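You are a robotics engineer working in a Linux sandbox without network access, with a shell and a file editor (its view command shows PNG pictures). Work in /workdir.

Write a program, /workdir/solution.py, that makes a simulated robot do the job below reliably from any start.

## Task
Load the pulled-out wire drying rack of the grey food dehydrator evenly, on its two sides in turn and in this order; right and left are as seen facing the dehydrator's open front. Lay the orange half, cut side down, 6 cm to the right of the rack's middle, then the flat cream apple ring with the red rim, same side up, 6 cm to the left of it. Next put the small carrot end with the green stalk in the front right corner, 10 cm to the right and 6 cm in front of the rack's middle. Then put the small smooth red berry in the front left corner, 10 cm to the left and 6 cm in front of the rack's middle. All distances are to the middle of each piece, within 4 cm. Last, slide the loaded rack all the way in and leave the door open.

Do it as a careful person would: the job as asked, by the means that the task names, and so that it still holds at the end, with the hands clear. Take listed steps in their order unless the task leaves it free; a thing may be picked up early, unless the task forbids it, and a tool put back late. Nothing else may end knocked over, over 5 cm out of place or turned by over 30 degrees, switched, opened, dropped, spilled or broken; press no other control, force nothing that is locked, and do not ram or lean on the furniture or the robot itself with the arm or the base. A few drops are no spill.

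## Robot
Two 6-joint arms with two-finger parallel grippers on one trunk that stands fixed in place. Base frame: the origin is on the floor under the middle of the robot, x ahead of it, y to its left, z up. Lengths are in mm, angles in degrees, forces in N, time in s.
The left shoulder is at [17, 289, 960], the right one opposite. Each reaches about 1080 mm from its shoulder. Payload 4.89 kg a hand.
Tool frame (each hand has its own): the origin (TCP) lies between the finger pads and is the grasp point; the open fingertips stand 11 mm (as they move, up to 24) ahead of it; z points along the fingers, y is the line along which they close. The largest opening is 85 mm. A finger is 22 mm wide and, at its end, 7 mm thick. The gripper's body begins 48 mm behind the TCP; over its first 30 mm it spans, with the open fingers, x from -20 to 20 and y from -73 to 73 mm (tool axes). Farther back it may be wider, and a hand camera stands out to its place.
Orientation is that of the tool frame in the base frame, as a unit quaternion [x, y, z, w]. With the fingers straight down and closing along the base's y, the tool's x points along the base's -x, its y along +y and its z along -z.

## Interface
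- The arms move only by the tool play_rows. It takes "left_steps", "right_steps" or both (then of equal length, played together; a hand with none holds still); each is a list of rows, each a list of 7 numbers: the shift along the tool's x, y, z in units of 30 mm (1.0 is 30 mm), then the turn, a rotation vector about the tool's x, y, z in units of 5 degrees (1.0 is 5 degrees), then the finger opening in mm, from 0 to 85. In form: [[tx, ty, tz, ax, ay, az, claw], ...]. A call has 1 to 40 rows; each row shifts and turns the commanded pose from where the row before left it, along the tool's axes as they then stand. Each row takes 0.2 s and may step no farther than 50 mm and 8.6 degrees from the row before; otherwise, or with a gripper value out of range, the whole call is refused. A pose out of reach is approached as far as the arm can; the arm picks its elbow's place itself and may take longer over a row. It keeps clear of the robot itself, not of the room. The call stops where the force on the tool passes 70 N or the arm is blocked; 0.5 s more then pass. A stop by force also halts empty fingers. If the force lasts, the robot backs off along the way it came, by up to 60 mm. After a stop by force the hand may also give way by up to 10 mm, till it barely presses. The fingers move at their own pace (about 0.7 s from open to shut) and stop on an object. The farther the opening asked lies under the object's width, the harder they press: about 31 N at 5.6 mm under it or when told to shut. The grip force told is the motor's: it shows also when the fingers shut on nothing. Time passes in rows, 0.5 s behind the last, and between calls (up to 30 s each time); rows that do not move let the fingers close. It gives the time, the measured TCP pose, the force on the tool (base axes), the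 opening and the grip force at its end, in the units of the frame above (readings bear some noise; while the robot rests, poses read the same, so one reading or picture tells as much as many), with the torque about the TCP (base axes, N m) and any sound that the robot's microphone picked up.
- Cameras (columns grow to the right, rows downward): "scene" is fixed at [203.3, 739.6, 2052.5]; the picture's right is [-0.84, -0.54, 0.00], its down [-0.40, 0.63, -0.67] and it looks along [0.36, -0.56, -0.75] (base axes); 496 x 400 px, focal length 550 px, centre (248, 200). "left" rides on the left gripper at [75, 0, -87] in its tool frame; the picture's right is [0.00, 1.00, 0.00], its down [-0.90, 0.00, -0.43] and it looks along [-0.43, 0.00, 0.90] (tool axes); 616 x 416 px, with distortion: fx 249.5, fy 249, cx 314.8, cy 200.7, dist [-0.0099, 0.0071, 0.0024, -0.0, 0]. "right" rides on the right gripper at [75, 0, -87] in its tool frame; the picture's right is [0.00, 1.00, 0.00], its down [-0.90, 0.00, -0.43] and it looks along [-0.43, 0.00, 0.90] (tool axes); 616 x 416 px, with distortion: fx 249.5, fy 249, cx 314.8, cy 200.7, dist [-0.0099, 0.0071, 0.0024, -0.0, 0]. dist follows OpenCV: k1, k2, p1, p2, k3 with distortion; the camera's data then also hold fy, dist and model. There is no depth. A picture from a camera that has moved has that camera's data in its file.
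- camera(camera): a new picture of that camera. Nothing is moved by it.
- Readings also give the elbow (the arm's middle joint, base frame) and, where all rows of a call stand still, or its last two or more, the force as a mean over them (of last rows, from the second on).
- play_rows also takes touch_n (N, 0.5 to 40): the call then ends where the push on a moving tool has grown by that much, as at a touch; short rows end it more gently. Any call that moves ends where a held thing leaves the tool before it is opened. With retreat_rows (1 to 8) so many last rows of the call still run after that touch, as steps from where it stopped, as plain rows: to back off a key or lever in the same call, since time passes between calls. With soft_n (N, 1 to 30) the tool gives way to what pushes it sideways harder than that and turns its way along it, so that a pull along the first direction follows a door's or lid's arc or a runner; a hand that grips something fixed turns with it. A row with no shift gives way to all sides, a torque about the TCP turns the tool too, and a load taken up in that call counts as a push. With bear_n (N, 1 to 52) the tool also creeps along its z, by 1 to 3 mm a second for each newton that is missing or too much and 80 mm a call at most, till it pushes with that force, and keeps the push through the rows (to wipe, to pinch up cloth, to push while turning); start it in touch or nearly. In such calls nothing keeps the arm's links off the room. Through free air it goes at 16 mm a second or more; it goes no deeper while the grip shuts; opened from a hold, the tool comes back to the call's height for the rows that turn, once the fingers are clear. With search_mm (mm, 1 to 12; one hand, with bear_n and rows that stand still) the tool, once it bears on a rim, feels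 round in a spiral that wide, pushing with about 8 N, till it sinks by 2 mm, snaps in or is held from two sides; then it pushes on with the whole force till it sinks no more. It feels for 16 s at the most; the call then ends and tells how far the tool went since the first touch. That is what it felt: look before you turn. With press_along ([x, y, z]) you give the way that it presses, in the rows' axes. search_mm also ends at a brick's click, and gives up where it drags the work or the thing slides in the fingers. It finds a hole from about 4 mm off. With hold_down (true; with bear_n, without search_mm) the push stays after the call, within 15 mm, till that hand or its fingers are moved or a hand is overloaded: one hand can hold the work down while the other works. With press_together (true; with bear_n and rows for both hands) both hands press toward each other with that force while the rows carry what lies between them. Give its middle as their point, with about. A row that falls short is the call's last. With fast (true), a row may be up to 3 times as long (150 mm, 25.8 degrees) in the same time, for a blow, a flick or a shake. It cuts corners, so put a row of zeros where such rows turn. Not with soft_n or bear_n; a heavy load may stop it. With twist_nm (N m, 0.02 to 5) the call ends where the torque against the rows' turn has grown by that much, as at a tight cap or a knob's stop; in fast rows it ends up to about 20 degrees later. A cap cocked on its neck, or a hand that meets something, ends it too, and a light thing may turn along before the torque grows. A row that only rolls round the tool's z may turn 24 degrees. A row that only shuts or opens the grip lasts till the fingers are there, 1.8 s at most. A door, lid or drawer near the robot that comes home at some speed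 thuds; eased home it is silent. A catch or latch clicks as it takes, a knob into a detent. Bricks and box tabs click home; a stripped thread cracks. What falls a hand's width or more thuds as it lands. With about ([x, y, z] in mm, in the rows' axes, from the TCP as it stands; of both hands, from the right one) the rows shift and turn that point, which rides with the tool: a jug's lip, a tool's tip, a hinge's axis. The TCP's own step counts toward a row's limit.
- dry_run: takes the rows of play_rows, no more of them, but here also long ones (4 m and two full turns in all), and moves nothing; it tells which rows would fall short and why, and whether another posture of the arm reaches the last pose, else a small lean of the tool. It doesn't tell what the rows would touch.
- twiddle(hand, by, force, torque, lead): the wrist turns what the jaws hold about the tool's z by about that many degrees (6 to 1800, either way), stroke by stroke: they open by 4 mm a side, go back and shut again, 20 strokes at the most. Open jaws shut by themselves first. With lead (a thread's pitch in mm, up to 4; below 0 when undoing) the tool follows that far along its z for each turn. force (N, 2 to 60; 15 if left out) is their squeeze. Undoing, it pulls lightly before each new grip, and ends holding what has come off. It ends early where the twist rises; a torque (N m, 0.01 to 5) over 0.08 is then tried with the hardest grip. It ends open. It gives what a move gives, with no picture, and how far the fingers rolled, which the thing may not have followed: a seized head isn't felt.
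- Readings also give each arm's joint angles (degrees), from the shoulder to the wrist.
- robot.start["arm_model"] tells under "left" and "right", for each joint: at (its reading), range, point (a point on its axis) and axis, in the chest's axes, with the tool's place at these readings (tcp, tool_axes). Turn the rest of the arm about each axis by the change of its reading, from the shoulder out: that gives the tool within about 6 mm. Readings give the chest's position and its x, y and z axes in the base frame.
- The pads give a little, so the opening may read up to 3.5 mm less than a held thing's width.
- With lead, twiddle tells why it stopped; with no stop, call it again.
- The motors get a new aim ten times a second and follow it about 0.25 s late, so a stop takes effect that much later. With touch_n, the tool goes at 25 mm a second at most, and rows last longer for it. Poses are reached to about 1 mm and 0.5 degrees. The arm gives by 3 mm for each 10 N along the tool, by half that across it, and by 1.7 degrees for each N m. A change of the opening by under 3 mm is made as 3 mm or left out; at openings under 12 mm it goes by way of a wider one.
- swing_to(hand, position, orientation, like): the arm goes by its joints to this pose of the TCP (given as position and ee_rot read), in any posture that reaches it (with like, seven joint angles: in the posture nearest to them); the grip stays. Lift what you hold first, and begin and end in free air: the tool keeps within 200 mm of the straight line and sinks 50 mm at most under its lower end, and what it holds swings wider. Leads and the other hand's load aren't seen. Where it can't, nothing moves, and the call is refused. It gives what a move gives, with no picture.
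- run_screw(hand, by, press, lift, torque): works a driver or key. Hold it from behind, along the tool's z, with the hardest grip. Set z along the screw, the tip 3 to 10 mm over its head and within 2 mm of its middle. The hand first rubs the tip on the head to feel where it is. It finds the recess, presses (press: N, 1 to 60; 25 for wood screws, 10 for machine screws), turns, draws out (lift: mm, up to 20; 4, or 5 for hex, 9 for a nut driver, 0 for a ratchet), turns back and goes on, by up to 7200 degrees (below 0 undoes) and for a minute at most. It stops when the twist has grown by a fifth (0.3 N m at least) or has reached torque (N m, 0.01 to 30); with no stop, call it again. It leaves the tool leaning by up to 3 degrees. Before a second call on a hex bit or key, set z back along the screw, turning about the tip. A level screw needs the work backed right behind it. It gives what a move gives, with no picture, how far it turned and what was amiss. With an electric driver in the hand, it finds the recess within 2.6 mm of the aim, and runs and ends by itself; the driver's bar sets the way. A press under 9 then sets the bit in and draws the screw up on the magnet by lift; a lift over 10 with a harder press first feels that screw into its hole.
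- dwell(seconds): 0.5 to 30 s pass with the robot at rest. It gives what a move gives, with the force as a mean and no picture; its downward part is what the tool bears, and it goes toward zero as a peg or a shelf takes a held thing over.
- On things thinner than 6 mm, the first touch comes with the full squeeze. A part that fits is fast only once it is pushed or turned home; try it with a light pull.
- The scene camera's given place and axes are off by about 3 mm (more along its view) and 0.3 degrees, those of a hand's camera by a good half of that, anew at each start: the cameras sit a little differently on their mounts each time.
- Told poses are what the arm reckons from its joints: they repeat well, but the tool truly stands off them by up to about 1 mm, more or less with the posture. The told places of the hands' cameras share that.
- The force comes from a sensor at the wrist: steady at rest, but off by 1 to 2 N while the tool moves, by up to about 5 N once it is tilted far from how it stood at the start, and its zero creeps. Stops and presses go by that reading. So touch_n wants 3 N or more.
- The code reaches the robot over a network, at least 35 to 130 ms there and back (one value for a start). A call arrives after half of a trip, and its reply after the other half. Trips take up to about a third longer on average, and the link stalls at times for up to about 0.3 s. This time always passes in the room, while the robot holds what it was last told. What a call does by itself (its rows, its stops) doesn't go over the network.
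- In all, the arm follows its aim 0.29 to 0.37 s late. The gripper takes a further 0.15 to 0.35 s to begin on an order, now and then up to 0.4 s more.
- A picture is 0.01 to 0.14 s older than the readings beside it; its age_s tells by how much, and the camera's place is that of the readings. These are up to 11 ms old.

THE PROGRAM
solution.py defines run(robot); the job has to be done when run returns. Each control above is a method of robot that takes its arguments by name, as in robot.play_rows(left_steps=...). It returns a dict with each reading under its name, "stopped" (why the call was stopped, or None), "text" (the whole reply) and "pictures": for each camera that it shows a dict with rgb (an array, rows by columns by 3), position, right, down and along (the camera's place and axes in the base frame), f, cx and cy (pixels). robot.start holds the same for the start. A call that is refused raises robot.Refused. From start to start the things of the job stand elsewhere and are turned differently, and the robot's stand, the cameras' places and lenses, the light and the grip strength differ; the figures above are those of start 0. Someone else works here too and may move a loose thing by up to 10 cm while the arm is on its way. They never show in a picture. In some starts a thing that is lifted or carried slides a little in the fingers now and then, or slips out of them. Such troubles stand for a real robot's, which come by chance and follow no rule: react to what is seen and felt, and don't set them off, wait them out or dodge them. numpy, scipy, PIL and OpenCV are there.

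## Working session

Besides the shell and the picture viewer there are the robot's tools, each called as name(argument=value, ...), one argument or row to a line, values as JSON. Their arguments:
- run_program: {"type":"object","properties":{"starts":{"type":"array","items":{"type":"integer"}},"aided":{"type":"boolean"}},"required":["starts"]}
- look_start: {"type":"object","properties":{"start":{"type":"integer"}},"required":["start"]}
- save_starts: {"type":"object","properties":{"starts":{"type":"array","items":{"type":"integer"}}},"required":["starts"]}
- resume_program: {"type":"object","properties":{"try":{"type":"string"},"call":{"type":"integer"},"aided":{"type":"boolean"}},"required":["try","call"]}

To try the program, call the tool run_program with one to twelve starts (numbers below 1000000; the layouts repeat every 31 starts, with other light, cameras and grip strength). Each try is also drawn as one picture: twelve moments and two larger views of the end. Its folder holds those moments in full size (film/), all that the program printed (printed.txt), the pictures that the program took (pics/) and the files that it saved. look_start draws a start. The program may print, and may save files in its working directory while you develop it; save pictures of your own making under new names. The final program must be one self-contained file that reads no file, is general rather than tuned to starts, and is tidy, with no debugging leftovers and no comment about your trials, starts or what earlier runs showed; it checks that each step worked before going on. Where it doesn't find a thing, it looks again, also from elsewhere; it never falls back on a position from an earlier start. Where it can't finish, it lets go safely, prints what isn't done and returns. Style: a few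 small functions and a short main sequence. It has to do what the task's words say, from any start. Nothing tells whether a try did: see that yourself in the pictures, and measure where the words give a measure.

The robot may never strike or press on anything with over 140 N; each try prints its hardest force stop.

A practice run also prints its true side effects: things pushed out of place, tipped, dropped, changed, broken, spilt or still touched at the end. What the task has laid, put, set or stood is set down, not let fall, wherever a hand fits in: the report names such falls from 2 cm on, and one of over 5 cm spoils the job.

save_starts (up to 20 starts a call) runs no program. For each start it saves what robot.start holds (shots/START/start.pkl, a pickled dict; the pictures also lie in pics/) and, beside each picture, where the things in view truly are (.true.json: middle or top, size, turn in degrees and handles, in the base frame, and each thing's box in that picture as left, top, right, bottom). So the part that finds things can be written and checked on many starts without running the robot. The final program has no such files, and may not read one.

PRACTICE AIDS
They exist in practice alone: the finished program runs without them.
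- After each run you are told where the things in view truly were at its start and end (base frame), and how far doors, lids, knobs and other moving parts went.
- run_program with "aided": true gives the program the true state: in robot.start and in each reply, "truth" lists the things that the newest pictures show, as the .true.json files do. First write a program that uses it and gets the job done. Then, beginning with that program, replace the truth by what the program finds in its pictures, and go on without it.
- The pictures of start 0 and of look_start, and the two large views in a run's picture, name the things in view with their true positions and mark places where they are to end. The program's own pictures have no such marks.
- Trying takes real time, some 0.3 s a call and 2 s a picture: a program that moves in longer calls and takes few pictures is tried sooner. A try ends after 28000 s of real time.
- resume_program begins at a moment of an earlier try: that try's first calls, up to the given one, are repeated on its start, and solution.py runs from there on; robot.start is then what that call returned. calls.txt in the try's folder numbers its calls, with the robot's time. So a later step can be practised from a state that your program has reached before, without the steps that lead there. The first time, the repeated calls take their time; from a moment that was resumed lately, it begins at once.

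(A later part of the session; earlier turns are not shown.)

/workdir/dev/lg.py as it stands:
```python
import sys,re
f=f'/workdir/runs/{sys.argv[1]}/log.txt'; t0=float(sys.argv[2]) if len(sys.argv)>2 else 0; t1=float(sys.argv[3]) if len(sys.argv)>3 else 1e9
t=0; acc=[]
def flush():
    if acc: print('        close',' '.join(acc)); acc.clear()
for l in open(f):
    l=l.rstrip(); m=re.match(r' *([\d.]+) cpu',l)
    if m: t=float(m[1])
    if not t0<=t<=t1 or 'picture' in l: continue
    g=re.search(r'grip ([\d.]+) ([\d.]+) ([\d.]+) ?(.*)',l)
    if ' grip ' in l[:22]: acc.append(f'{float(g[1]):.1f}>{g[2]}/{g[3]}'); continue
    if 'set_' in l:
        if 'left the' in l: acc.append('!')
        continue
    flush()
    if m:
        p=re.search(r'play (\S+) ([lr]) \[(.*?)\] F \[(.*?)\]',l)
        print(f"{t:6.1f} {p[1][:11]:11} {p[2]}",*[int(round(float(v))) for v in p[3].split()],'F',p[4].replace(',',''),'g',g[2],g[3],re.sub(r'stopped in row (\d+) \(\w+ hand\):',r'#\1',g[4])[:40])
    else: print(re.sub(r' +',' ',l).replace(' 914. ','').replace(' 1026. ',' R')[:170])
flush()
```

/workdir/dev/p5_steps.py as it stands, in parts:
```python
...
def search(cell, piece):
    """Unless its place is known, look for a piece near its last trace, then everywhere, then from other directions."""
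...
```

```bash
cd /workdir/dev && cat p3_plan.py p4_see.py
```

```text
# ---------------------------------------------------------------- planning

def fall_hazard(cell, poses):
    """How bad it is if food slips out at these poses: worse from high up, near the counter's edge or over other food."""
    x, y, z = np.moveaxis(poses[..., :3], -1, 0)
    over_rack = (abs(x + 25) < 55) & (abs(y) < 105)
    fall = (z - 40 - np.where(over_rack, RACK, COUNTER)).clip(0, 250) / 100
    edge = (np.maximum(-90 - x, -335 - y) + 30 * fall).clip(0) / 15
    food = sum(5 * risk((np.hypot(x - u, y - v) - radius(piece) - 36).clip(0) / 3) for piece, (u, v, _) in cell.places.items())
    return (0.1 + fall) * (1 + edge + food)


def route_costs(cell, side, corners):
    """The length of each route, weighted by how close it comes to things and by the hazard to carried food."""
    legs = np.diff(corners, axis=-2)
    poses = corners[..., :-1, None, :] + legs[..., None, :] * np.linspace(0.1, 1, 10)[:, None]
    gaps = cell.clearance(side, poses, skim=2)
    toll = 1 + 40 * risk(gaps / 1.5) + (6 * fall_hazard(cell, poses) if cell.load else 0)
    return dot(np.linalg.norm(legs * [1, 1, 1, 4, 4, 4], axis=-1), toll.mean(axis=-1)) + 20000 * risk(gaps.min(axis=(-1, -2)))


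def first_guesses(start, goal, rise):
    """Routes with three bends that pass this much above their higher end."""
    for shares, back in product(((0, 0, 0.5, 1, 1), (0, 0.3, 0.3, 0.8, 1)), range(4)):
        route = start + np.outer(shares, goal - start)
        route[1 if rise > 100 else 2:4, 2] = max(start[2], goal[2]) + rise
        route[1:4] += back * np.array([-35, 0, 0, 0, 0, 6 * np.cos(np.radians(start[3]))])
        yield route


def is_clear(cell, side, route, margin):
    """Whether the arm can follow a route and keeps a margin on it, or near an end nearly what it has there."""
    poses = between(route, 8)
    gaps = cell.clearance(side, poses)
    funnels = [gaps[end] - 4 + np.linalg.norm(poses[:, :3] - poses[end, :3], axis=1) / 10 for end in (0, -1)]
    return (gaps > np.minimum(*funnels).clip(None, margin)).all() and cell.can_follow(side, route)


def plan_route(cell, side, start, goal):
    """Waypoints from start to goal: a straight line if that is clear, else the best of routes bent by random trials."""
    if cell.clearance(side, goal[None])[0] < 0:
        raise Trouble(f"there is no room for the {side} arm")
    if not cell.load and is_clear(cell, side, [start, goal], 30):
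        return [start, goal]
    trials = np.array([list(first_guesses(start, goal, rise)) for rise in (0, 60, 160, 250)])
    for effort in range(120):
        costs = route_costs(cell, side, trials)
        routes = trials[range(len(trials)), costs.argmin(axis=1)][np.argsort(costs.min(axis=1))]
        if effort % 40 == 39:
            for route in routes:
                if is_clear(cell, side, route, 12 - effort // 40 * 2):
                    return route
        noise = cell.random.normal(size=(len(routes), 15, 3, 6)) * (cell.random.random((len(routes), 15, 3, 6)) < 0.3)
        trials = np.repeat(routes[:, None], 16, axis=1)
        trials[:, 1:, 1:4] += noise * [60, 60, 60, 20, 0, 8] * (1 - effort % 40 / 46)
    raise Trouble(f"no clear way for the {side} arm")


def travel(cell, side, goal):
    """Go to a pose round whatever is in the way; a held piece is first lifted clear."""
    start = [backed_off(cell.pose(side), distance) for distance in (0, 15)] if cell.load else [cell.pose(side)]
    route = [*start[:-1], *plan_route(cell, side, start[-1], cell.unwound(side, goal))]
    stopped = cell.play(side, np.repeat(route, 2, axis=0), 40)     # resting at the bends, not to cut them
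    if stopped:
        raise Trouble(stopped)


def cheapest(options):
    """From (costs, values, label) triples, the least cost with its value and label."""
    costs, values, label = min(options, key=lambda option: option[0].min())
    return costs.min(), values.reshape(-1, values.shape[-1])[costs.argmin()], label


def plan_parks(cell):
    """For each arm a pose, swung outward, at which it leaves the dehydrator to the other."""
    cell.parks = {}
    swing, reach, level = np.array(list(product(range(40, 91, 10), (330, 400), (1280, 1360)))).T
    for side, sign in SIDES.items():
        shoulder = cell.shoulder(side)
        heading = np.degrees(np.arctan2(-shoulder[1], -shoulder[0])) + sign * swing
        poses = np.c_[shoulder[:2] + reach[:, None] * yaw_matrix(heading)[:, :2, 0], level, heading, np.zeros((len(swing), 2))]
        cell.parks[side] = poses[np.argmin(10 * risk(cell.clearance(side, poses, 85, parked=True) / 2) + abs(swing - 65) / 100)]


def use_arm(cell, side):
    """Park the other arm, unless it already is."""
    if cell.busy != side:
        travel(cell, other(side), cell.parks[other(side)])
        cell.busy = side


def angle_grid(tilts, yaws):
    """Poses at the origin, one row for each tilt and one column for each yaw."""
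    return np.array([[(0.0, 0.0, 0.0, yaw, 0.0, tilt) for yaw in yaws] for tilt in tilts])


def aim_camera(cell, spot, distance, yaw):
    """Bring a hand's camera to look at a spot from about this distance and direction; gives that hand."""
    poses = angle_grid(range(-10, 41, 10), range(yaw - 60, yaw + 61, 15))
    axes = tool_axes(poses)
    poses = shifted(poses, spot - axes @ (CAMERA + distance * SIGHT))
    dislike = 3 * hidden(spot + 30 * UP, poses[..., :3] + axes @ CAMERA, 15) + abs(poses[..., 3] - yaw) / 60 + abs(poses[..., 5] - 10) / 30
    _, pose, side = cheapest(
        (10 * risk(cell.clearance(side, poses, parked=True) / 2) + dislike + abs(cell.shoulder(side)[1] - spot[1]) / 1000, poses, side)
        for side in SIDES)
    use_arm(cell, side)
    travel(cell, side, pose)
    return side


def grip_pose(piece, place, like):
    """The tool's pose, turned like the given one, when it holds a piece that stands at `place`."""
    axes = tool_axes(like)
    beyond = 7 - np.clip(place[0] - DEEPEST_GRIP, 0, 20) * (place[2] == RACK)      # under the top rack the pads stay short
    slope = axes[..., 2:, 0]                        # tilted pads touch with their lowest corner
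    tips = place + UP * (piece.gap + 11 * abs(slope)) + beyond * (4 * slope).clip(-1, 1) * unit(axes[..., 0] * [1, 1, 0])
    return shifted(like, tips - axes[..., 2] * tip_reach(2 * radius(piece)) - like[..., :3])


def backed_off(pose, distance):
    """A grip pose raised a little and drawn back along the fingers."""
    return shifted(pose, 14 * UP - distance * tool_axes(pose)[..., 2])


def grip_costs(cell, side, piece, poses, support):
    """How bad it is to come in along the fingers to each of these grip poses, or to try one again."""
    way_in = np.stack([poses] + [backed_off(poses, distance) for distance in (0, 30, 60, HOVER)])
    gaps = cell.clearance(side, way_in, piece.opening, support, piece, parked=True).min(axis=0)
    again = sum(np.exp(-dot(poses - tried, poses - tried) / 600) for tried in cell.tried)
    return 10 * risk(gaps) + 100 * (gaps < 0) + 1.5 * again


def put_options(cell, side, piece, tilts, spot):
    """For each tilt, poses that set a piece down at a spot or a little farther out, and their costs."""
    like, shift = angle_grid(tilts, range(-180, 180, 10)), np.clip(spot[0] + 60, 0, 12)
    poses = cell.unwound(side, np.hstack([grip_pose(piece, spot - [back, 0, 0], like) for back in (0, shift)]))
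    return poses, grip_costs(cell, side, piece, poses, spot[2]) + np.repeat([0, 0.6], like.shape[1])


def plan_grip(cell, piece):
    """The hand and its pose for taking a piece, chosen so that it can also be set down on the rack."""
    place, tilts, options = cell.places[piece], range(-65, 56, 5), []
    for side in SIDES:
        poses = cell.unwound(side, grip_pose(piece, place, angle_grid(tilts, range(-180, 180, 5))))
        puts, put_costs = put_options(cell, side, piece, tilts, np.r_[piece.goal, RACK])
        carry = (put_costs[:, None] + ((puts[:, None, :, 3] - poses[:, :, None, 3]) / 110) ** 2).min(axis=2)
        dislike = piece.stiff * (poses[..., 5] / 30) ** 2 + abs(poses[..., 3] - cell.pose(side)[3]) / 600
        options.append((grip_costs(cell, side, piece, poses, place[2]) + carry + dislike + 0.3 * (side != cell.busy), poses, side))
    cost, pose, side = cheapest(options)
    if cost > 100:
        raise Trouble("no hand can get at it")
    return side, pose


def plan_put(cell, piece, spot):
    """The working hand's pose for setting its piece down, at the tilt at which it was taken."""
    now = cell.pose(cell.busy)
    poses, costs = put_options(cell, cell.busy, piece, [now[5]], spot)
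    return poses[0, np.argmin(costs + ((poses[..., 3] - now[3]) / 110) ** 2)]


def plan_drag(cell, spot, stroke):
    """The hand and its pose for touching a spot with shut fingertips and drawing them along a stroke."""
    options = []
    for side in SIDES:
        poses = cell.unwound(side, grip_pose(NOTHING, spot, angle_grid(range(-65, 56, 5), range(-180, 180, 10))))
        costs = sum(grip_costs(cell, side, NOTHING, shifted(poses, share * stroke), spot[2]) for share in (0, 0.5, 1))
        options.append((costs + (poses[..., 5] / 45) ** 2 + abs(poses[..., 3] - cell.pose(side)[3]) / 600 + 0.3 * (side != cell.busy), poses, side))
    cost, pose, side = cheapest(options)
    if cost > 100:
        raise Trouble("no hand can get at it")
    return side, pose


# ---------------------------------------------------------------- seeing

class View:
    """A picture, with its camera placed in the work frame of a given site."""

    def __init__(self, picture, site=np.zeros(3)):
        self.rgb = picture["rgb"].astype(np.float32)
        self.eye = (picture["position"] - site * [1, 1, 0]) @ yaw_matrix(site[2])
        self.axes = np.array([picture["right"], picture["down"], picture["along"]]) @ yaw_matrix(site[2])
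        self.lens = np.array([[picture["f"], 0, picture["cx"]], [0, picture.get("fy", picture["f"]), picture["cy"]], [0, 0, 1.0]])
        self.distortion = np.array(picture.get("dist", np.zeros(5)), float)

    def colours(self, blur):
        """Log of red, green and blue, less that of the picture's whitest parts."""
        colours = np.log(cv2.GaussianBlur(self.rgb, (0, 0), blur) + 12)
        least = colours.min(axis=-1)
        return np.moveaxis(colours - np.median(colours[least >= np.percentile(least, 90)], axis=0), -1, 0)

    def sample(self, image, points):
        """Values of a one-channel image where these points appear; NaN for points out of view."""
        k1, k2, p1, p2, k3 = self.distortion
        x, y, z = np.moveaxis((points - self.eye) @ self.axes.T, -1, 0)
        z = np.where(z > 0.3 * np.hypot(x, y), z, np.nan)
        x, y = x / z, y / z
        r2 = x * x + y * y
        gain = 1 + r2 * (k1 + r2 * (k2 + r2 * k3)) + 2 * (p1 * y + p2 * x)
        column = self.lens[0, 0] * (x * gain + p2 * r2) + self.lens[0, 2]
        row = self.lens[1, 1] * (y * gain + p1 * r2) + self.lens[1, 2]
        return map_coordinates(image, np.nan_to_num([row, column], nan=-1), order=1, cval=np.nan)

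    def contrast(self, image, points, outward):
        """How much greater the image is just inside an outline than just outside it."""
        return np.nan_to_num(self.sample(image, points - outward) - self.sample(image, points + outward)).clip(-1, 1).mean(axis=-1)

    def ground(self, mask, height):
        """Where the rays of the masked pixels come down to a height."""
        pixels = np.argwhere(mask)[:, None, ::-1].astype(float)
        if not len(pixels):
            return np.empty((0, 3))
        rays = np.c_[cv2.undistortPoints(pixels, self.lens, self.distortion)[:, 0], np.ones(len(pixels))] @ self.axes
        rays = rays[(rays[:, 2] < -0.2) & (height < self.eye[2])]
        return self.eye + rays * (height - self.eye[2]) / rays[:, 2:]


def ramp(values, low, high):
    return ((values - low) / (high - low)).clip(0, 1)


def slate(red, green, blue):
    """1 where a colour is dark and not brown, as the dehydrator's is."""
    return ramp((red + green + blue) / 3, -0.25, -0.55) * ramp(red - blue, 0.1, -0.02)


def darkness(red, green, blue):
    return -red


def edges(*lines):
    """Points along lines given as (one end, other end, way to the lighter side), and those ways."""
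    return np.array([(point, way) for a, b, way in lines for point in np.linspace(a, b, 10)[1:-1]], float).transpose(1, 0, 2)


CORNERS = np.array(list(product((56, 359), (-157, 158), (920, 1229))))
CASING_AND_DOOR = edges(
    *[(a, b, np.sign(a + b - CORNERS[0] - CORNERS[-1])) for a, b in combinations(CORNERS, 2) if sum(a != b) == 1],
    *[((40, 163, z), (-220, 284, z), (0, 0, 0.4 * way)) for z, way in ((1164, 1), (1144, -1), (939, 1), (921, -1))],
    *[((x, y, 930), (x, y, 1155), (-0.36 * way, 0.17 * way, 0)) for x, y, way in ((-238, 292, 1), (-223, 285, -1), (34, 165, 1))])
FRONT = edges(
    ((52, -29, 1206), (52, 29, 1206), (0, 0, 1)), ((52, -29, 1183.5), (52, 29, 1183.5), (0, 0, -1)),        # display
    ((52, 29, 1184), (52, 29, 1206), (0, 1, 0)), ((52, -29, 1184), (52, -29, 1206), (0, -1, 0)),
    ((-92, -39, 1034), (-92, 39, 1034), (1, 0, 0)), ((-103, -39, 1022), (-103, 39, 1022), (-1, 0, 0)),      # handle
    ((-92, 39, 1034), (-103, 39, 1026), (0, 1, 0)), ((-92, -39, 1034), (-103, -39, 1026), (0, -1, 0)),
    ((150, 155, 1229), (340, 155, 1229), (0, 1, 0)), ((150, -155, 1229), (340, -155, 1229), (0, -1, 0)))    # top


def fit_site(views, shading, outline, sites, reaches):
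    """The contrast along an outline at the best of these sites, refined in ever smaller steps, and that site."""
    random = np.random.default_rng(0)
    for reach in reaches:
        images, scores = [shading(*view.colours(0.6 + reach / 10)) for view in views], []
        for part in np.array_split(sites, len(sites) // 4000 + 1):
            points, ways = outline[:, None] @ yaw_matrix(part[:, 2:]).transpose(0, 2, 1)
            points += part[:, None] * [1, 1, 0]
            scores += list(sum(view.contrast(image, points, reach * ways) for view, image in zip(views, images)))
        best = sites[np.argsort(scores)[:-61:-1]]
        sites = np.concatenate([best, np.repeat(best, 100, axis=0) + random.normal(size=(6000, 3)) * reach * [0.6, 0.6, 0.16]])
    return max(scores), best[0]


def sites_facing_robot():
    """Sites all round the robot's front at which the dehydrator is turned toward it."""
    bearing, distance, turn = np.array(list(product(np.arange(-80, 80.1, 1.25), range(600, 1301, 20), range(-40, 41, 10)))).T
    middle = distance[:, None] * yaw_matrix(bearing[:, None])[:, :2, 0]
    return np.c_[middle - CORNERS[:, 0].mean() * yaw_matrix((bearing + turn)[:, None])[:, :2, 0], bearing + turn]


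def silhouette(piece, feet, eye):
    """Points round a piece's outline as it is seen when it stands at each of these places, and the ways outward."""
    sight, turn = (feet + UP * height(piece) / 2 - eye)[:, None], np.linspace(0, 2 * np.pi, 24, endpoint=False)[:, None]
    side = unit(np.cross(sight, UP) + 1e-6)
    outward = unit(np.cos(turn) * side + np.sin(turn) * unit(np.cross(side, sight)) - radius(piece) * sight / dot(sight, sight)[..., None])
    level, (radii, heights) = outward * [1, 1, 0], np.array(piece.outline).T
    widest = np.argmax(np.linalg.norm(level, axis=-1, keepdims=True) * radii + outward[..., 2:] * heights, axis=-1)[..., None]
    return feet[:, None] + radii[widest] * unit(level) + heights[widest] * UP, outward


def looks_like(view, colours, piece, foot):
    """Whether the colours at a place are those of a piece: the hue of its skin, and a green stalk or none."""
    points, outward = silhouette(piece, foot[None], view.eye)
    skin = np.array([np.nanmedian(view.sample(image, points - 3.5 * outward)) for image in colours])
    hue = (skin[1] - skin[2]) / (skin[0] - skin[2])
    red, green, blue = colours
    within = points + (points.mean(axis=1) - points) * np.linspace(0.15, 1, 8)[:, None, None]
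    stalk = np.nanpercentile(view.sample(np.minimum(green - (red + blue) / 2, skin[0] - red), within), 97)
    return piece.hue[0] < hue < piece.hue[1] and {CARROT: stalk > 0.12, BERRY: stalk < 0.08}.get(piece, True)


def matches(view, colours, piece, level):
    """Places on the counter or on the rack where a piece fits the picture, each with the contrast along its outline."""
    redness = ramp(colours[0] - (colours[1] + colours[2]) / 2, 0.25, 0.55)

    def fit(feet):
        points, outward = silhouette(piece, feet, view.eye)
        return view.contrast(redness, points, outward * np.maximum(3, np.linalg.norm(points - view.eye, axis=-1, keepdims=True) / 150))

    feet = np.unique(np.round(view.ground(redness > 0.4, level + height(piece) / 2)[:, :2] / 3) * 3, axis=0)
    feet = feet[((feet > SURFACES[level][0]) & (feet < SURFACES[level][1])).all(axis=1)]
    feet = np.c_[feet, np.full(len(feet), level)]
    scores = fit(feet)
    while scores.max(initial=0) > 0.4:
        near = feet[scores.argmax()] + np.array(list(product(range(-4, 5), range(-4, 5), [0])))
        fits = fit(near)
        foot = np.r_[np.average(near[:, :2], axis=0, weights=np.exp(fits / 0.02)), level]
        scores[np.linalg.norm(feet - foot, axis=1) < radius(piece)] = 0
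        if fits.max() > 0.68 and looks_like(view, colours, piece, foot) and not hidden(foot + 12 * UP, view.eye, 3):
            yield fits.max(), piece, foot


def find_pieces(view):
    """The place of each piece that a picture shows; the best match claims its patch of the picture."""
    colours, found = view.colours(0.5), {}
    options = [match for piece in PIECES for level in SURFACES for match in matches(view, colours, piece, level)]
    for _, piece, foot in sorted(options, key=lambda match: -match[0]):
        sight = unit(foot + UP * height(piece) / 2 - view.eye)
        if piece not in found and all(np.linalg.norm(np.cross(place + UP * height(rival) / 2 - view.eye, sight)) > 0.9 * radius(rival)
                                      for rival, place in found.items()):
            found[piece] = foot
    return found
```

```bash
cd /workdir/dev && cat p5_steps.py
```

```text
# ---------------------------------------------------------------- the steps

def find_dehydrator(cell):
    """Place the work frame roughly from all cameras, then exactly from close in front; else look from elsewhere."""
    for yaw in (0, 20, -20):
        views = [View(cell.picture(camera)) for camera in ("scene", *SIDES)]
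        contrast, cell.site = fit_site(views, slate, CASING_AND_DOOR, sites_facing_robot(), (20, 14, 10, 7, 5, 4))
        if contrast < 0.25:
            for side in SIDES:
                cell.play(side, [cell.pose(side) + [0, 0, 40, 0, 0, 15]], 20)
            continue
        plan_parks(cell)
        view = View(cell.picture(aim_camera(cell, np.array([0, 0, RACK]), 480, yaw)))
        near = cell.site + list(product(range(-40, 41, 5), range(-40, 41, 5), range(-6, 7, 2)))
        contrast, cell.site = fit_site([view], darkness, FRONT, near, (8, 6, 4, 2, 1.5, 1.5))
        if contrast > 0.4:
            return
    raise Trouble("the dehydrator was not found")


def look(cell, side):
    """Take a picture with a hand's camera and note where the pieces in it lie; gives those pieces."""
    seen = find_pieces(View(cell.picture(side), cell.site))
    cell.places.update(seen)
    cell.traces.update(seen)
    return seen


def search(cell, piece):
    """Unless its place is known, look for a piece near its last trace, then everywhere, then from other directions."""
    trace = cell.traces.get(piece, 4 * np.r_[piece.goal, 0])
    for yaw, spot in product((0, 40, -40), sorted(LOOKOUTS, key=lambda spot: np.linalg.norm((spot - trace)[:2]))):
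        if piece in cell.places:
            return
        with suppress(Trouble):
            look(cell, aim_camera(cell, spot, 480, yaw))
    if piece not in cell.places:
        raise Trouble(f"the {piece.name} was not found")


def find_food(cell):
    for piece in (RING, BERRY, ORANGE, CARROT):
        search(cell, piece)


def move(cell, waypoints, step, **options):
    """A short straight move of the working hand that must not be stopped."""
    stopped = cell.play(cell.busy, waypoints, step, **options)
    if stopped:
        raise Trouble(stopped)


def reach_for(cell, piece):
    """Bring open fingers round a piece, looking at it again on each stage of the way in; gives their pose."""
    side, pose = plan_grip(cell, piece)
    cell.tried.append(pose)
    use_arm(cell, side)
    cell.set_grip(side, piece.opening)
    planned = cell.places[piece]
    travel(cell, side, backed_off(pose, HOVER))
    for distance in (35, 0):
        del cell.places[piece]
        place = look(cell, side).get(piece)
        if place is None or np.linalg.norm(place - planned) > 15:
            raise Trouble("it is not where it was")
        pose = grip_pose(piece, place, pose)
        if grip_costs(cell, side, piece, pose[None], place[2]) > 100:
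            raise Trouble("there is no room round it")
        move(cell, [backed_off(pose, 35), backed_off(pose, distance)], 10, touch_n=5)
    rise = piece.gap + (tip_reach(2 * radius(piece)) - tip_reach(piece.opening)) * np.cos(np.radians(pose[5]))
    move(cell, [pose], 3, touch_n=4)
    if cell.play(side, [shifted(pose, -(rise + 7) * UP)], 1, touch_n=4):
        pose[2] = cell.pose(side)[2] + rise
    move(cell, [pose], 5)
    return pose


def take(cell, piece):
    """Grip a piece just hard enough, since soft food dents."""
    pose, side = reach_for(cell, piece), cell.busy
    foot = cell.places.pop(piece)
    for opening in np.arange(*piece.closings):
        if cell.grip[side] - opening < 3:           # the fingers make small steps only from a wider opening
            cell.set_grip(side, opening + 3.5)
        cell.set_grip(side, opening)
        if cell.grip_force(side) >= piece.squeeze:
            rim = foot + 12 * UP + (radius(piece) - 12) * yaw_matrix(range(0, 360, 60))[:, :, 0]
            cell.load = [(*middle, 12) for middle in (rim - pose[:3]) @ tool_axes(pose)]
            return
    raise Trouble("the fingers missed it")


def release(cell, piece):
    """Take the fingers off a piece, draw the hand back and look at it."""
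    side = cell.busy
    if cell.load:
        cell.set_grip(side, piece.opening)
    cell.load, cell.traces[piece] = [], cell.pose(side)[:3]
    move(cell, [backed_off(cell.pose(side), distance) for distance in (0, HOVER)], 12)
    cell.set_grip(side, piece.opening)
    look(cell, side)


def put(cell, piece, spot):
    """Carry the held piece to a spot, lower it till it rests there and release it."""
    side, pose = cell.busy, plan_put(cell, piece, spot)
    cell.tried.append(pose)
    travel(cell, side, backed_off(pose, 20))
    stopped = cell.play(side, [shifted(pose, 10 * UP)], 5, touch_n=4) or cell.play(side, [shifted(pose, -10 * UP)], 1.5, touch_n=3)
    if not stopped or "left the tool" in stopped or cell.pose(side)[2] > pose[2] + 18:
        raise Trouble("it did not come to rest in the fingers")
    release(cell, piece)


def press_on(cell, piece, stroke):
    """Press shut fingertips lightly on a flat piece, on the side toward which it is to be drawn."""
    side, pose = plan_drag(cell, cell.places.pop(piece) + height(piece) * UP + 0.55 * radius(piece) * unit(stroke), stroke)
    cell.tried.append(pose)
    use_arm(cell, side)
    cell.set_grip(side, 0)
    travel(cell, side, backed_off(pose, HOVER))
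    move(cell, [backed_off(pose, 0)], 10, touch_n=5)
    if not cell.play(side, [shifted(pose, -8 * UP)], 1, touch_n=3):
        raise Trouble("the fingers missed it")
    move(cell, [shifted(cell.pose(side), -1.2 * UP)], 2)


def drag(cell, piece):
    """Slide a piece that lies too deep to be lifted toward its place: the ring under the fingertips, others between them."""
    stroke = np.r_[piece.goal, RACK] - cell.places[piece]
    if piece is RING:
        press_on(cell, piece, stroke)
    else:
        take(cell, piece)
        stroke = 45 * unit(stroke)
    cell.play(cell.busy, [shifted(cell.pose(cell.busy), stroke)], 4, touch_n=10)
    release(cell, piece)


def withdraw(cell, piece):
    """After a mishap, open the hand if its piece is gone, and draw it back from anything near."""
    side = cell.busy
    if cell.load and cell.grip_force(side) < 0.3:
        cell.load, cell.tried, cell.traces[piece] = [], [], cell.pose(side)[:3]
    if not cell.load and cell.grip[side] > 0:
        cell.set_grip(side, piece.opening)
    poses = np.array([cell.pose(side)] + [backed_off(cell.pose(side), distance) for distance in range(0, 91, 15)])
    with suppress(Trouble):
        cell.play(side, poses[:np.argmax(cell.clearance(side, poses).clip(None, 30)) + 1], 12, touch_n=10)


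def let_go(cell, piece):
    """Set a piece that is still held back where it came from, or else on whatever is below it."""
    with suppress(Trouble):
        put(cell, piece, cell.traces[piece])
    if cell.load:
        cell.play(cell.busy, [shifted(cell.pose(cell.busy), -350 * UP)], 3, touch_n=4)
        cell.load = []
        withdraw(cell, piece)


def in_place(cell, piece):
    return piece in cell.places and np.linalg.norm(cell.places[piece] - [*piece.goal, RACK]) < 25


def too_deep(cell, piece):
    x, _, level = cell.places[piece]
    return level == RACK and x > (40 if piece is RING else DEEPEST_GRIP)


def load(cell, piece, laid=False):
    """Lay a piece in its place on the rack, starting over whenever a step goes wrong or the piece falls."""
    for attempt in range(1, ATTEMPTS + 1):
        if not cell.load:
            search(cell, piece)
        if laid and in_place(cell, piece):
            return
        try:
            if not cell.load and too_deep(cell, piece):
                drag(cell, piece)
            else:
                if not cell.load:
                    take(cell, piece)
                put(cell, piece, np.r_[piece.goal, RACK])
            laid = True
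        except (Trouble, cell.robot.Refused) as trouble:
            print(f"Trying the {piece.name} again: {trouble}")
            withdraw(cell, piece)
            laid = False
        if cell.load and attempt % 3 == 0:          # this grip leads nowhere
            let_go(cell, piece)
    raise Trouble(f"the {piece.name} is not in its place")


def check_rack(cell):
    """Look at the loaded rack afresh, and put right what has left its place."""
    cell.places.clear()
    look(cell, aim_camera(cell, np.array([-30.0, 0.0, RACK]), 330, 0))
    for piece in PIECES:
        load(cell, piece, laid=True)


def slide_in(cell):
    """Push the rack home by its handle with shut fingers, and draw the hand back."""
    poses = angle_grid((55, 60, 65), (-10, 0, 10))
    poses = shifted(poses, [HANDLE_FACE, 0, HANDLE_TOP - 6] - tool_axes(poses) @ [-6, 0, tip_reach(0)])
    ahead, cell.rack, places, cell.places = np.array([1.0, 0.0, 0.0]), [], cell.places, {}
    stroke = np.stack([shifted(poses, distance * ahead) for distance in np.linspace(-50, RACK_TRAVEL, 6)])
    dislike = abs(poses[..., 3]) / 20 + abs(poses[..., 5] - 60) / 10
    _, pose, side = cheapest((10 * risk(cell.clearance(side, stroke, 1, parked=True).min(axis=0)) + dislike + 0.5 * (side != cell.busy), poses, side)
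                             for side in SIDES)
    cell.rack, cell.places = RACK_BLOCKS, places
    use_arm(cell, side)
    cell.set_grip(side, 0)
    travel(cell, side, shifted(pose, -50 * ahead))
    move(cell, [shifted(pose, -20 * ahead)], 10, touch_n=5)
    cell.play(side, [shifted(pose, (RACK_TRAVEL - 25) * ahead)], 3, touch_n=40)
    stopped = cell.play(side, [shifted(pose, (RACK_TRAVEL + 20) * ahead)], 1, touch_n=12)
    travelled = cell.pose(side)[0] - pose[0]
    move(cell, [shifted(pose, 40 * ahead), shifted(pose, -50 * ahead + 50 * UP)], 20)
    if not stopped or travelled < RACK_TRAVEL - 24:
        raise Trouble("the rack is not all the way in")


def run(robot):
    cell = Cell(robot)
    steps = {"find the dehydrator": find_dehydrator, "find the food": find_food,
             **{f"lay the {piece.name}": partial(load, piece=piece) for piece in PIECES},
             "check the loaded rack": check_rack, "slide the rack in": slide_in}
    for done, step in enumerate(steps.values()):
        try:
            step(cell)
        except (Trouble, robot.Refused) as trouble:
            print(f"Stopped: {trouble}. Not done: {', '.join(list(steps)[done:])}.")
            return
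```

```bash
cd /workdir/dev && ls -d ../*/ ../*/054* 2>/dev/null | head -30; python lg.py 054_start65 0 500 | cut -c1-190 | head -150
```

```text
../dev/
../pics/
../runs/
../runs/054_start26
../runs/054_start27
../runs/054_start28
../runs/054_start30
../runs/054_start64
../runs/054_start65
../runs/054_start66
../runs/054_start67
../shots/
../start0/
../tmp/
Site 0.58 [752.1 -98.1 0.4]
   7.8 use_arm/tra l -319 678 1280 22 0 0 F -0.3 0.1 0.8 g 85.1 0.1 
  10.2 aim_came/tr r -207 0 1338 0 0 20 F -0.2 -0.3 -0.8 g 85.1 0.2 
Site 0.65 [748.3 -91.5 0.2]
  15.1 use_arm/tra r -367 -550 1279 -35 0 0 F 0.7 0.0 0.2 g 85.1 0.1 
  19.1 aim_came/tr l -188 190 1256 0 0 10 F -0.2 0.5 -0.1 g 85.1 0.0 
 seen orange half[ -80.3 -209.5] berry[ 41.8 410.6] carrot end[ 45.1 -306.5] apple ring[-47.8 541.5]
  24.0 use_arm/tra l -321 678 1280 23 0 0 F 0.1 0.0 0.9 g 85.1 0.0 
  29.3 reach_fo/tr r -119 -233 1026 30 0 30 F 0.2 0.1 -0.3 g 85.1 0.0 
 seen orange half[ -84.4 -213.4] carrot end[ 41.7 -309.5]
  32.5 reach_fo/mo r -101 -222 979 30 0 30 F 0.3 -0.7 0.7 g 85.1 0.1 
 seen orange half[ -84.4 -213.5] carrot end[ 39.6 -309.3]
  35.0 reach_fo/mo r -85 -215 948 30 0 30 F -0.4 0.2 0.3 g 85.1 0.1 
  36.7 reach_fo/mo r -84 -213 934 30 0 30 F 0.3 0.2 -0.1 g 85.1 0.1 
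  39.1 take/reach_ r -85 -214 928 30 0 30 F 0.2 0.2 0.7 g 85.1 0.2 #9 TOUCH
  40.2 reach_fo/mo r -85 -214 934 30 0 30 F 0.7 0.2 -0.3 g 85.1 0.1 
        close 67.4>68.8/1.9 64.3>67.1/7.7
  56.9 put/travel  r -52 -76 1077 -2 0 30 F 0.4 -1.1 -0.1 g 63.5 0.1 #16 the held thing left the tool; the co
Trying the orange half again: stopped in row 16 (right hand): the held thing left the tool; the commanded pose is now the measured one
        close 64.3>63.5/0.0
  63.2 load/withdr r -52 -76 1077 -2 0 30 F 0.1 -0.9 -0.4 g 85.1 0.0 
  66.4 aim_came/tr r -179 0 1369 0 0 10 F 0.8 -0.9 -0.5 g 85.1 0.0 
 seen orange half[ -45.2 -96.9 R] carrot end[ 43.4 -311.] apple ring[-57.8 539.2]
  71.9 reach_fo/tr r -90 -86 1138 -15 0 30 F 0.0 -0.4 -0.6 g 85.1 0.0 
 seen orange half[ -45.5 -96.4 R] carrot end[ 42.8 -309.8]
  75.2 reach_fo/mo r -64 -91 1090 -15 0 30 F -0.4 0.4 -0.5 g 85.1 0.1 
 seen orange half[ -44.7 -96.5 R] carrot end[ 43.1 -309.8]
  77.8 reach_fo/mo r -46 -96 1060 -15 0 30 F -0.5 -0.5 0.0 g 85.1 0.1 
  79.5 reach_fo/mo r -46 -96 1046 -15 0 30 F 0.2 -0.7 -0.8 g 85.1 0.0 
  82.2 take/reach_ r -45 -96 1040 -15 0 30 F -0.4 -0.5 0.6 g 85.1 0.1 #10 TOUCH
  83.4 reach_fo/mo r -46 -97 1044 -16 0 30 F -0.2 -0.3 -1.2 g 85.1 0.0 
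        close 67.4>68.8/2.8 64.3>67.7/8.2
 100.0 put/travel  r -10 -56 1076 -20 0 30 F -0.1 0.0 -1.7 g 67.7 6.7 
 101.7 load/put    r -2 -59 1057 -20 0 30 F -0.5 -0.1 -1.2 g 67.7 7.3 
 104.4 load/put    r -1 -59 1046 -20 0 30 F 0.1 -0.6 -0.1 g 67.7 7.1 #10 TOUCH
 109.0 release/mov r -43 -44 1137 -20 0 30 F 0.3 -0.5 -0.8 g 85.1 0.0 
 seen orange half[ -0.2 -61.9 R] carrot end[ 42.6 -309.8]
 116.4 use_arm/tra r -370 -547 1281 -36 0 0 F -0.1 -0.1 0.3 g 85.1 0.1 
 121.3 reach_fo/tr l -76 529 1034 30 0 15 F -0.5 0.6 1.0 g 85.1 0.0 
 seen apple ring[-50.3 542.4] berry[ 40.4 414.6]
 124.6 reach_fo/mo l -56 540 982 30 0 15 F 0.3 0.7 0.5 g 85.1 0.1 
 seen apple ring[-50.2 542.5] berry[ 40.5 414.4]
 127.1 reach_fo/mo l -48 544 948 30 0 15 F 0.4 0.5 -0.7 g 85.1 0.0 
 128.8 reach_fo/mo l -48 544 934 30 0 15 F -0.9 0.2 -0.2 g 85.1 0.0 
 131.6 take/reach_ l -48 544 927 30 0 15 F -0.4 0.9 1.2 g 85.1 0.2 #11 TOUCH
 132.7 reach_fo/mo l -48 544 934 30 0 15 F -0.3 1.7 -0.4 g 85.1 0.0 
        close 67.0>67.7/0.6 66.3>67.1/0.7 ! 65.6>66.8/1.9
 160.9 put/travel  l -14 58 1079 40 0 14 F 0.2 0.9 1.7 g 65.5 0.1  heard: thud
 162.6 load/put    l -9 62 1056 40 0 15 F 0.2 0.8 -0.1 g 65.5 0.1 
 165.2 load/put    l -10 62 1045 40 0 15 F -0.8 0.8 1.4 g 65.5 0.1 #10 TOUCH
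 170.0 release/mov l -28 48 1146 40 0 15 F 0.1 1.2 -0.2 g 85.1 0.1 
 seen orange half[ 4.9 -58.8 R]
 180.5 use_arm/tra l -320 677 1280 23 0 0 F -0.4 1.2 0.5 g 85.1 0.2 
 185.1 aim_came/tr r -180 0 1368 0 0 10 F 0.0 -0.3 -0.5 g 85.1 0.1 
 seen carrot end[ 43.4 -310.4] orange half[ -0.9 -62. R]
 189.7 use_arm/tra r -369 -550 1279 -36 0 0 F 0.7 -0.4 -0.2 g 85.1 0.1 
 193.7 aim_came/tr l -191 190 1258 0 0 10 F -0.1 0.2 0.5 g 85.1 0.0 
 seen orange half[ 4.7 -61. R] berry[ 42. 410.3] carrot end[ 44.9 -306.5]
 197.9 use_arm/tra l -319 678 1280 23 0 0 F -0.2 0.2 0.6 g 85.1 0.0 
 201.5 aim_came/tr r -100 -270 1257 0 0 10 F 0.0 -0.2 -0.2 g 85.1 0.0 
 seen orange half[ -1.3 -63.4 R] carrot end[ 42.2 -310.4]
 205.1 use_arm/tra r -370 -549 1280 -36 0 0 F 0.5 -0.2 -0.1 g 85.1 0.1 
 208.2 aim_came/tr l -120 430 1257 0 0 10 F -0.1 0.7 0.5 g 85.1 0.1 
 seen apple ring[-76.8 368.5] berry[ 41.5 412.9]
 213.5 reach_fo/tr l -95 377 1035 -25 0 15 F 0.3 0.5 0.7 g 85.1 0.1 
 seen apple ring[-76.4 366.9] berry[ 41.5 410.9]
 216.8 reach_fo/mo l -82 369 982 -25 0 15 F 0.4 0.1 2.0 g 85.1 0.2 
 seen apple ring[-76.5 367.3]
 219.3 reach_fo/mo l -74 367 948 -25 0 15 F 0.3 0.3 1.1 g 85.1 0.1 
 221.0 reach_fo/mo l -74 366 933 -25 0 15 F -0.3 0.8 1.1 g 85.1 0.1 
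 223.8 take/reach_ l -74 366 927 -25 0 15 F -0.7 0.0 1.7 g 85.1 0.1 #11 TOUCH
 224.9 reach_fo/mo l -74 366 933 -25 0 15 F 0.1 -0.5 0.1 g 85.1 0.1 
        close 67.0>67.1/0.0 66.3>66.4/0.0 65.6>66.1/0.8 64.9>65.5/1.8
 257.8 put/travel  l -16 59 1078 0 0 15 F 0.5 1.0 0.8 g 65.5 1.1 
 259.5 load/put    l -10 60 1057 0 0 15 F 0.2 0.3 0.8 g 65.5 1.6 
 262.4 load/put    l -10 60 1045 0 0 15 F -0.7 0.9 1.4 g 65.5 1.4 #11 TOUCH
 267.0 release/mov l -33 61 1147 0 0 15 F 0.1 0.5 -0.3 g 85.1 0.0 
 seen apple ring[ -13.1 60.7 R] orange half[ 6. -60.2 R] carrot end[ 46.8 -307.6]
 278.5 use_arm/tra l -318 679 1281 23 0 0 F 0.4 0.5 0.5 g 85.1 0.0 
 288.1 reach_fo/tr r 47 -308 1043 50 0 0 F 1.0 -0.8 -0.2 g 56.0 0.0 
 seen carrot end[ 43.2 -309.3]
 291.3 reach_fo/mo r 43 -310 989 50 0 0 F 0.8 -0.8 -0.1 g 56.0 0.0 
 seen carrot end[ 43.1 -309.5]
 293.8 reach_fo/mo r 43 -310 954 50 0 0 F 0.4 0.1 0.3 g 56.0 0.1 
 295.5 reach_fo/mo r 43 -309 940 50 0 0 F 0.8 -0.3 0.3 g 56.0 0.0 
 298.3 take/reach_ r 43 -310 933 50 0 0 F 0.4 -0.5 1.3 g 56.0 0.5 #11 TOUCH
 299.4 reach_fo/mo r 43 -310 939 50 0 0 F 0.6 -0.1 0.4 g 56.0 0.2 
        close 28.7>29.2/0.1 25.6>27.5/5.7
 316.8 put/travel  r -60 -99 1086 50 0 0 F 0.0 -1.0 -0.1 g 27.5 5.9 
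 318.5 load/put    r -60 -100 1062 50 0 0 F 0.3 -0.8 0.5 g 27.5 5.3 
 321.2 load/put    r -60 -101 1051 50 0 0 F 0.5 -0.3 0.9 g 27.5 5.5 #10 TOUCH
 325.8 release/mov r -60 -100 1155 50 0 0 F 0.7 -1.2 -0.4 g 56.0 0.0 
 seen carrot end[ -60.2 -100.7 R] orange half[ -0.2 -62.4 R]
 332.8 use_arm/tra r -369 -549 1280 -36 0 0 F -0.1 -0.6 0.2 g 56.0 0.0 
 339.8 reach_fo/tr l 47 407 1045 -40 0 -5 F -0.2 1.4 1.3 g 56.3 0.1 
 seen berry[ 42.7 412.]
 343.9 reach_fo/mo l 45 410 991 -40 0 -5 F -0.5 0.4 1.3 g 56.3 0.0 
 seen berry[ 42.1 412.1]
 346.3 reach_fo/mo l 41 413 955 -40 0 -5 F 0.0 1.1 0.9 g 56.3 0.1 
 348.0 reach_fo/mo l 42 412 942 -40 0 -5 F -0.9 0.5 1.4 g 56.3 0.1 
 351.0 take/reach_ l 42 412 934 -40 0 -5 F -0.3 1.1 2.0 g 56.3 0.1 #12 TOUCH
 352.1 reach_fo/mo l 42 412 941 -40 0 -5 F 0.1 0.4 0.4 g 56.3 0.1 
        close 30.0>30.4/0.0 29.6>29.2/0.1 29.2>29.2/0.0 28.8>29.2/0.0 28.4>28.8/0.3 28.0>28.8/1.5
 397.8 put/travel  l -58 98 1085 -50 0 -5 F 0.4 0.3 0.9 g 28.8 1.0 
 399.5 load/put    l -61 100 1065 -50 0 -5 F 0.6 1.1 0.7 g 28.8 1.3 
 402.5 load/put    l -61 100 1051 -50 0 -5 F -0.1 0.5 0.9 g 28.8 1.4 #12 TOUCH
 407.3 release/mov l -56 95 1155 -50 0 -5 F -0.1 1.1 0.2 g 56.3 0.0 
 seen apple ring[ -14.5 58.5 R] berry[ -59.5 99.9 R]
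 418.0 use_arm/tra l -320 678 1279 23 0 0 F 0.3 0.6 1.2 g 56.3 0.1 
 422.6 aim_came/tr r -105 0 1238 0 0 10 F 0.5 -0.5 -0.4 g 56.0 0.0 
 seen carrot end[ -60.6 -100.9 R] berry[ -66.4 99.4 R] apple ring[ -20.1 59.1 R] orange half[ -0.6 -61.6 R]
 427.9 slide_in/tr r -174 -1 1038 0 0 55 F -0.3 0.2 -0.4 g 0.0 15.1 
 429.7 slide_in/mo r -145 0 1038 0 0 55 F -1.2 -0.1 -1.2 g 0.0 15.6 
 442.3 run/slide_  r 18 1 1038 0 0 55 F -5.4 -2.2 -0.5 g 0.0 12.1 
 448.4 run/slide_  r 40 0 1038 0 0 55 F -1.6 0.3 -0.9 g 0.0 12.0 #27 TOUCH
 451.6 slide_in/mo r -175 -1 1087 0 0 55 F -0.6 -0.4 -0.7 g 0.0 15.4 
```

```bash
cd /workdir/dev && for r in $(ls ../runs | grep -E '^0(4[6-9]|5[0-4])_start'); do python lg.py $r 0 2000 2>/dev/null | grep -E 'put/travel' | awk -v r=$r '{print r, $0}' | cut -c1-150; done > ../tmp/carry.txt; wc -l ../tmp/carry.txt; python - <<'E'
import re
rows=[]
for l in open('/workdir/tmp/carry.txt'):
    m=re.search(r' g ([\d.]+) ([\d.]+)(.*)',l)
    rows.append((float(m[2]),float(m[1]),l.split()[0],l.split()[1],m[3][:50]))
for r in sorted(rows)[:45]: print(r)
E
```

```text
97 ../tmp/carry.txt
(0.0, 64.0, '046_start1', '65.5', ' #9 the held thing left the tool; the com')
(0.0, 64.8, '050_start22', '60.8', ' #5 the held thing left the tool; the com')
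(0.0, 65.2, '050_start22', '181.5', '  heard: thud')
(0.0, 65.5, '054_start64', '122.3', ' #10 the held thing left the tool; the co')
(0.1, 63.5, '054_start65', '56.9', ' #16 the held thing left the tool; the co')
(0.1, 64.0, '046_start1', '149.8', ' #14 the held thing left the tool; the co')
(0.1, 64.5, '046_start1', '191.2', ' #6 the held thing left the tool; the com')
(0.1, 64.9, '046_start1', '297.6', ' #24 the held thing left the tool; the co')
(0.1, 65.5, '054_start65', '160.9', '  heard: thud')
(0.2, 64.5, '046_start1', '107.3', ' #10 the held thing left the tool; the co')
(0.3, 28.3, '050_start19', '255.1', ' ')
(0.5, 66.9, '046_start13', '126.0', ' ')
(0.6, 27.5, '054_start26', '265.2', ' ')
(0.8, 27.5, '054_start67', '326.8', ' ')
(0.8, 28.1, '046_start21', '315.6', ' ')
(0.8, 28.1, '050_start14', '296.6', ' ')
(0.8, 28.9, '054_start64', '319.9', ' ')
(0.8, 29.1, '050_start15', '240.6', ' ')
(0.9, 27.0, '050_start23', '266.3', ' ')
(1.0, 28.5, '046_start13', '260.4', ' ')
(1.0, 28.8, '054_start65', '397.8', ' ')
(1.0, 29.6, '054_start27', '249.3', ' ')
(1.1, 27.4, '046_start8', '407.0', ' ')
(1.1, 65.5, '054_start65', '257.8', ' ')
(1.2, 29.2, '050_start22', '380.1', ' ')
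(1.2, 65.5, '046_start0', '147.7', ' ')
(1.2, 66.3, '050_start15', '123.3', ' ')
(1.2, 66.5, '046_start10', '134.9', ' ')
(1.2, 66.9, '050_start23', '113.9', ' ')
(1.3, 27.3, '050_start16', '269.0', ' ')
(1.3, 28.8, '050_start25', '257.9', ' ')
(1.4, 27.2, '046_start0', '313.4', ' ')
(1.4, 64.4, '054_start67', '170.2', ' ')
(1.4, 65.9, '050_start22', '236.2', ' ')
(1.5, 29.5, '046_start10', '261.0', ' ')
(1.5, 67.2, '050_start20', '123.2', ' ')
(1.6, 26.9, '054_start28', '284.4', ' ')
(1.6, 63.5, '046_start21', '170.9', ' ')
(1.7, 26.9, '054_start30', '286.0', ' ')
(1.7, 66.7, '050_start16', '120.9', ' ')
(1.7, 67.2, '050_start19', '125.0', ' ')
(1.8, 26.9, '054_start66', '283.4', ' ')
(1.8, 67.1, '054_start26', '118.7', ' ')
(1.9, 64.4, '046_start8', '254.3', ' ')
(1.9, 66.7, '054_start66', '131.0', ' ')
```

```bash
cd /workdir/dev && cat x_log.py x_dev.py; cat ed.py
```

```text
# ================= development only
import pickle,time
np.set_printoptions(suppress=True,precision=1,linewidth=200)
NAMES=dict(zip(PIECES,['orange half','apple ring','carrot end','frozen strawberry']))
_n=[0]; _true={}
def _picture(self,camera):
    r=self.robot.camera(camera=camera); _n[0]+=1; p=r['pictures'][camera]
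    import inspect; tag='/'.join(f.function for f in inspect.stack()[1:5])
    pickle.dump(dict(pic=p,truth=r.get('truth'),site=self.site.copy(),true_site=_true.get('site'),reading={k:v for k,v in self.reading.items() if k not in('pictures','truth')},cam=camera,tag=tag,load=self.load,places={k.name:v for k,v in self.places.items()}),open(f'p{_n[0]:03d}.pkl','wb'))
    p['truth']=r.get('truth'); print(f'       picture {_n[0]} {camera} {tag}')
    return p
Cell.picture=_picture
def _logged(f):
    def g(self,side,*a,**k):
        out=f(self,side,*a,**k); r=self.reading
        import inspect; who=[x.function for x in inspect.stack()[1:3]]
        print(f"{r['t']:6.1f} cpu{time.process_time():4.0f} {f.__name__[:4]} {who[1][:8]}/{who[0][:6]}",side[0],self.pose(side),'F',r[side+'_wrist_force'],'grip',self.grip[side],r[side+'_opening'],r[side+'_gripper_force'],(r['stopped'] or '').replace('the force on the tool changed by as much as was asked; the commanded pose now lies on the row\'s line, as far along as the tool got','TOUCH'),*[l for l in r['text'].split('\n') if 'sound' in l or 'heard' in l])
        return out
    return g
Cell.play=_logged(Cell.play); Cell.set_grip=_logged(Cell.set_grip); Cell.grip_force=_logged(Cell.grip_force)
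_can=Cell.can_follow
def can_follow(self,side,waypoints):
    ok=_can(self,side,waypoints)
    if not ok: print('Dry',self.robot.dry_run(**self.rows(side,between([self.pose(side),*waypoints],80)[:41]))['text'][-130:],waypoints[-1])
    return ok
Cell.can_follow=can_follow
_find=find_pieces
def find_pieces(view):
    out=_find(view); print('          seen',*[f'{p.name}{v}' for p,v in out.items()]); return out
_fit=fit_site
def fit_site(*a):
    out=_fit(*a); print('Site %.2f'%out[0],out[1]); return out
_run=run
def run(robot):
    import io,contextlib
    buf=io.StringIO()
    try:
        with contextlib.redirect_stdout(buf): _run(robot)
    finally:
        open('log.txt','w').write(buf.getvalue())
        print('\n'.join(l[:150] for l in buf.getvalue().split('\n') if l[:1].isalpha()))
def sub(f,a,b):
    f='/workdir/dev/'+f; s=open(f).read(); assert s.count(a)==1,(f,a,s.count(a)); open(f,'w').write(s.replace(a,b))
```

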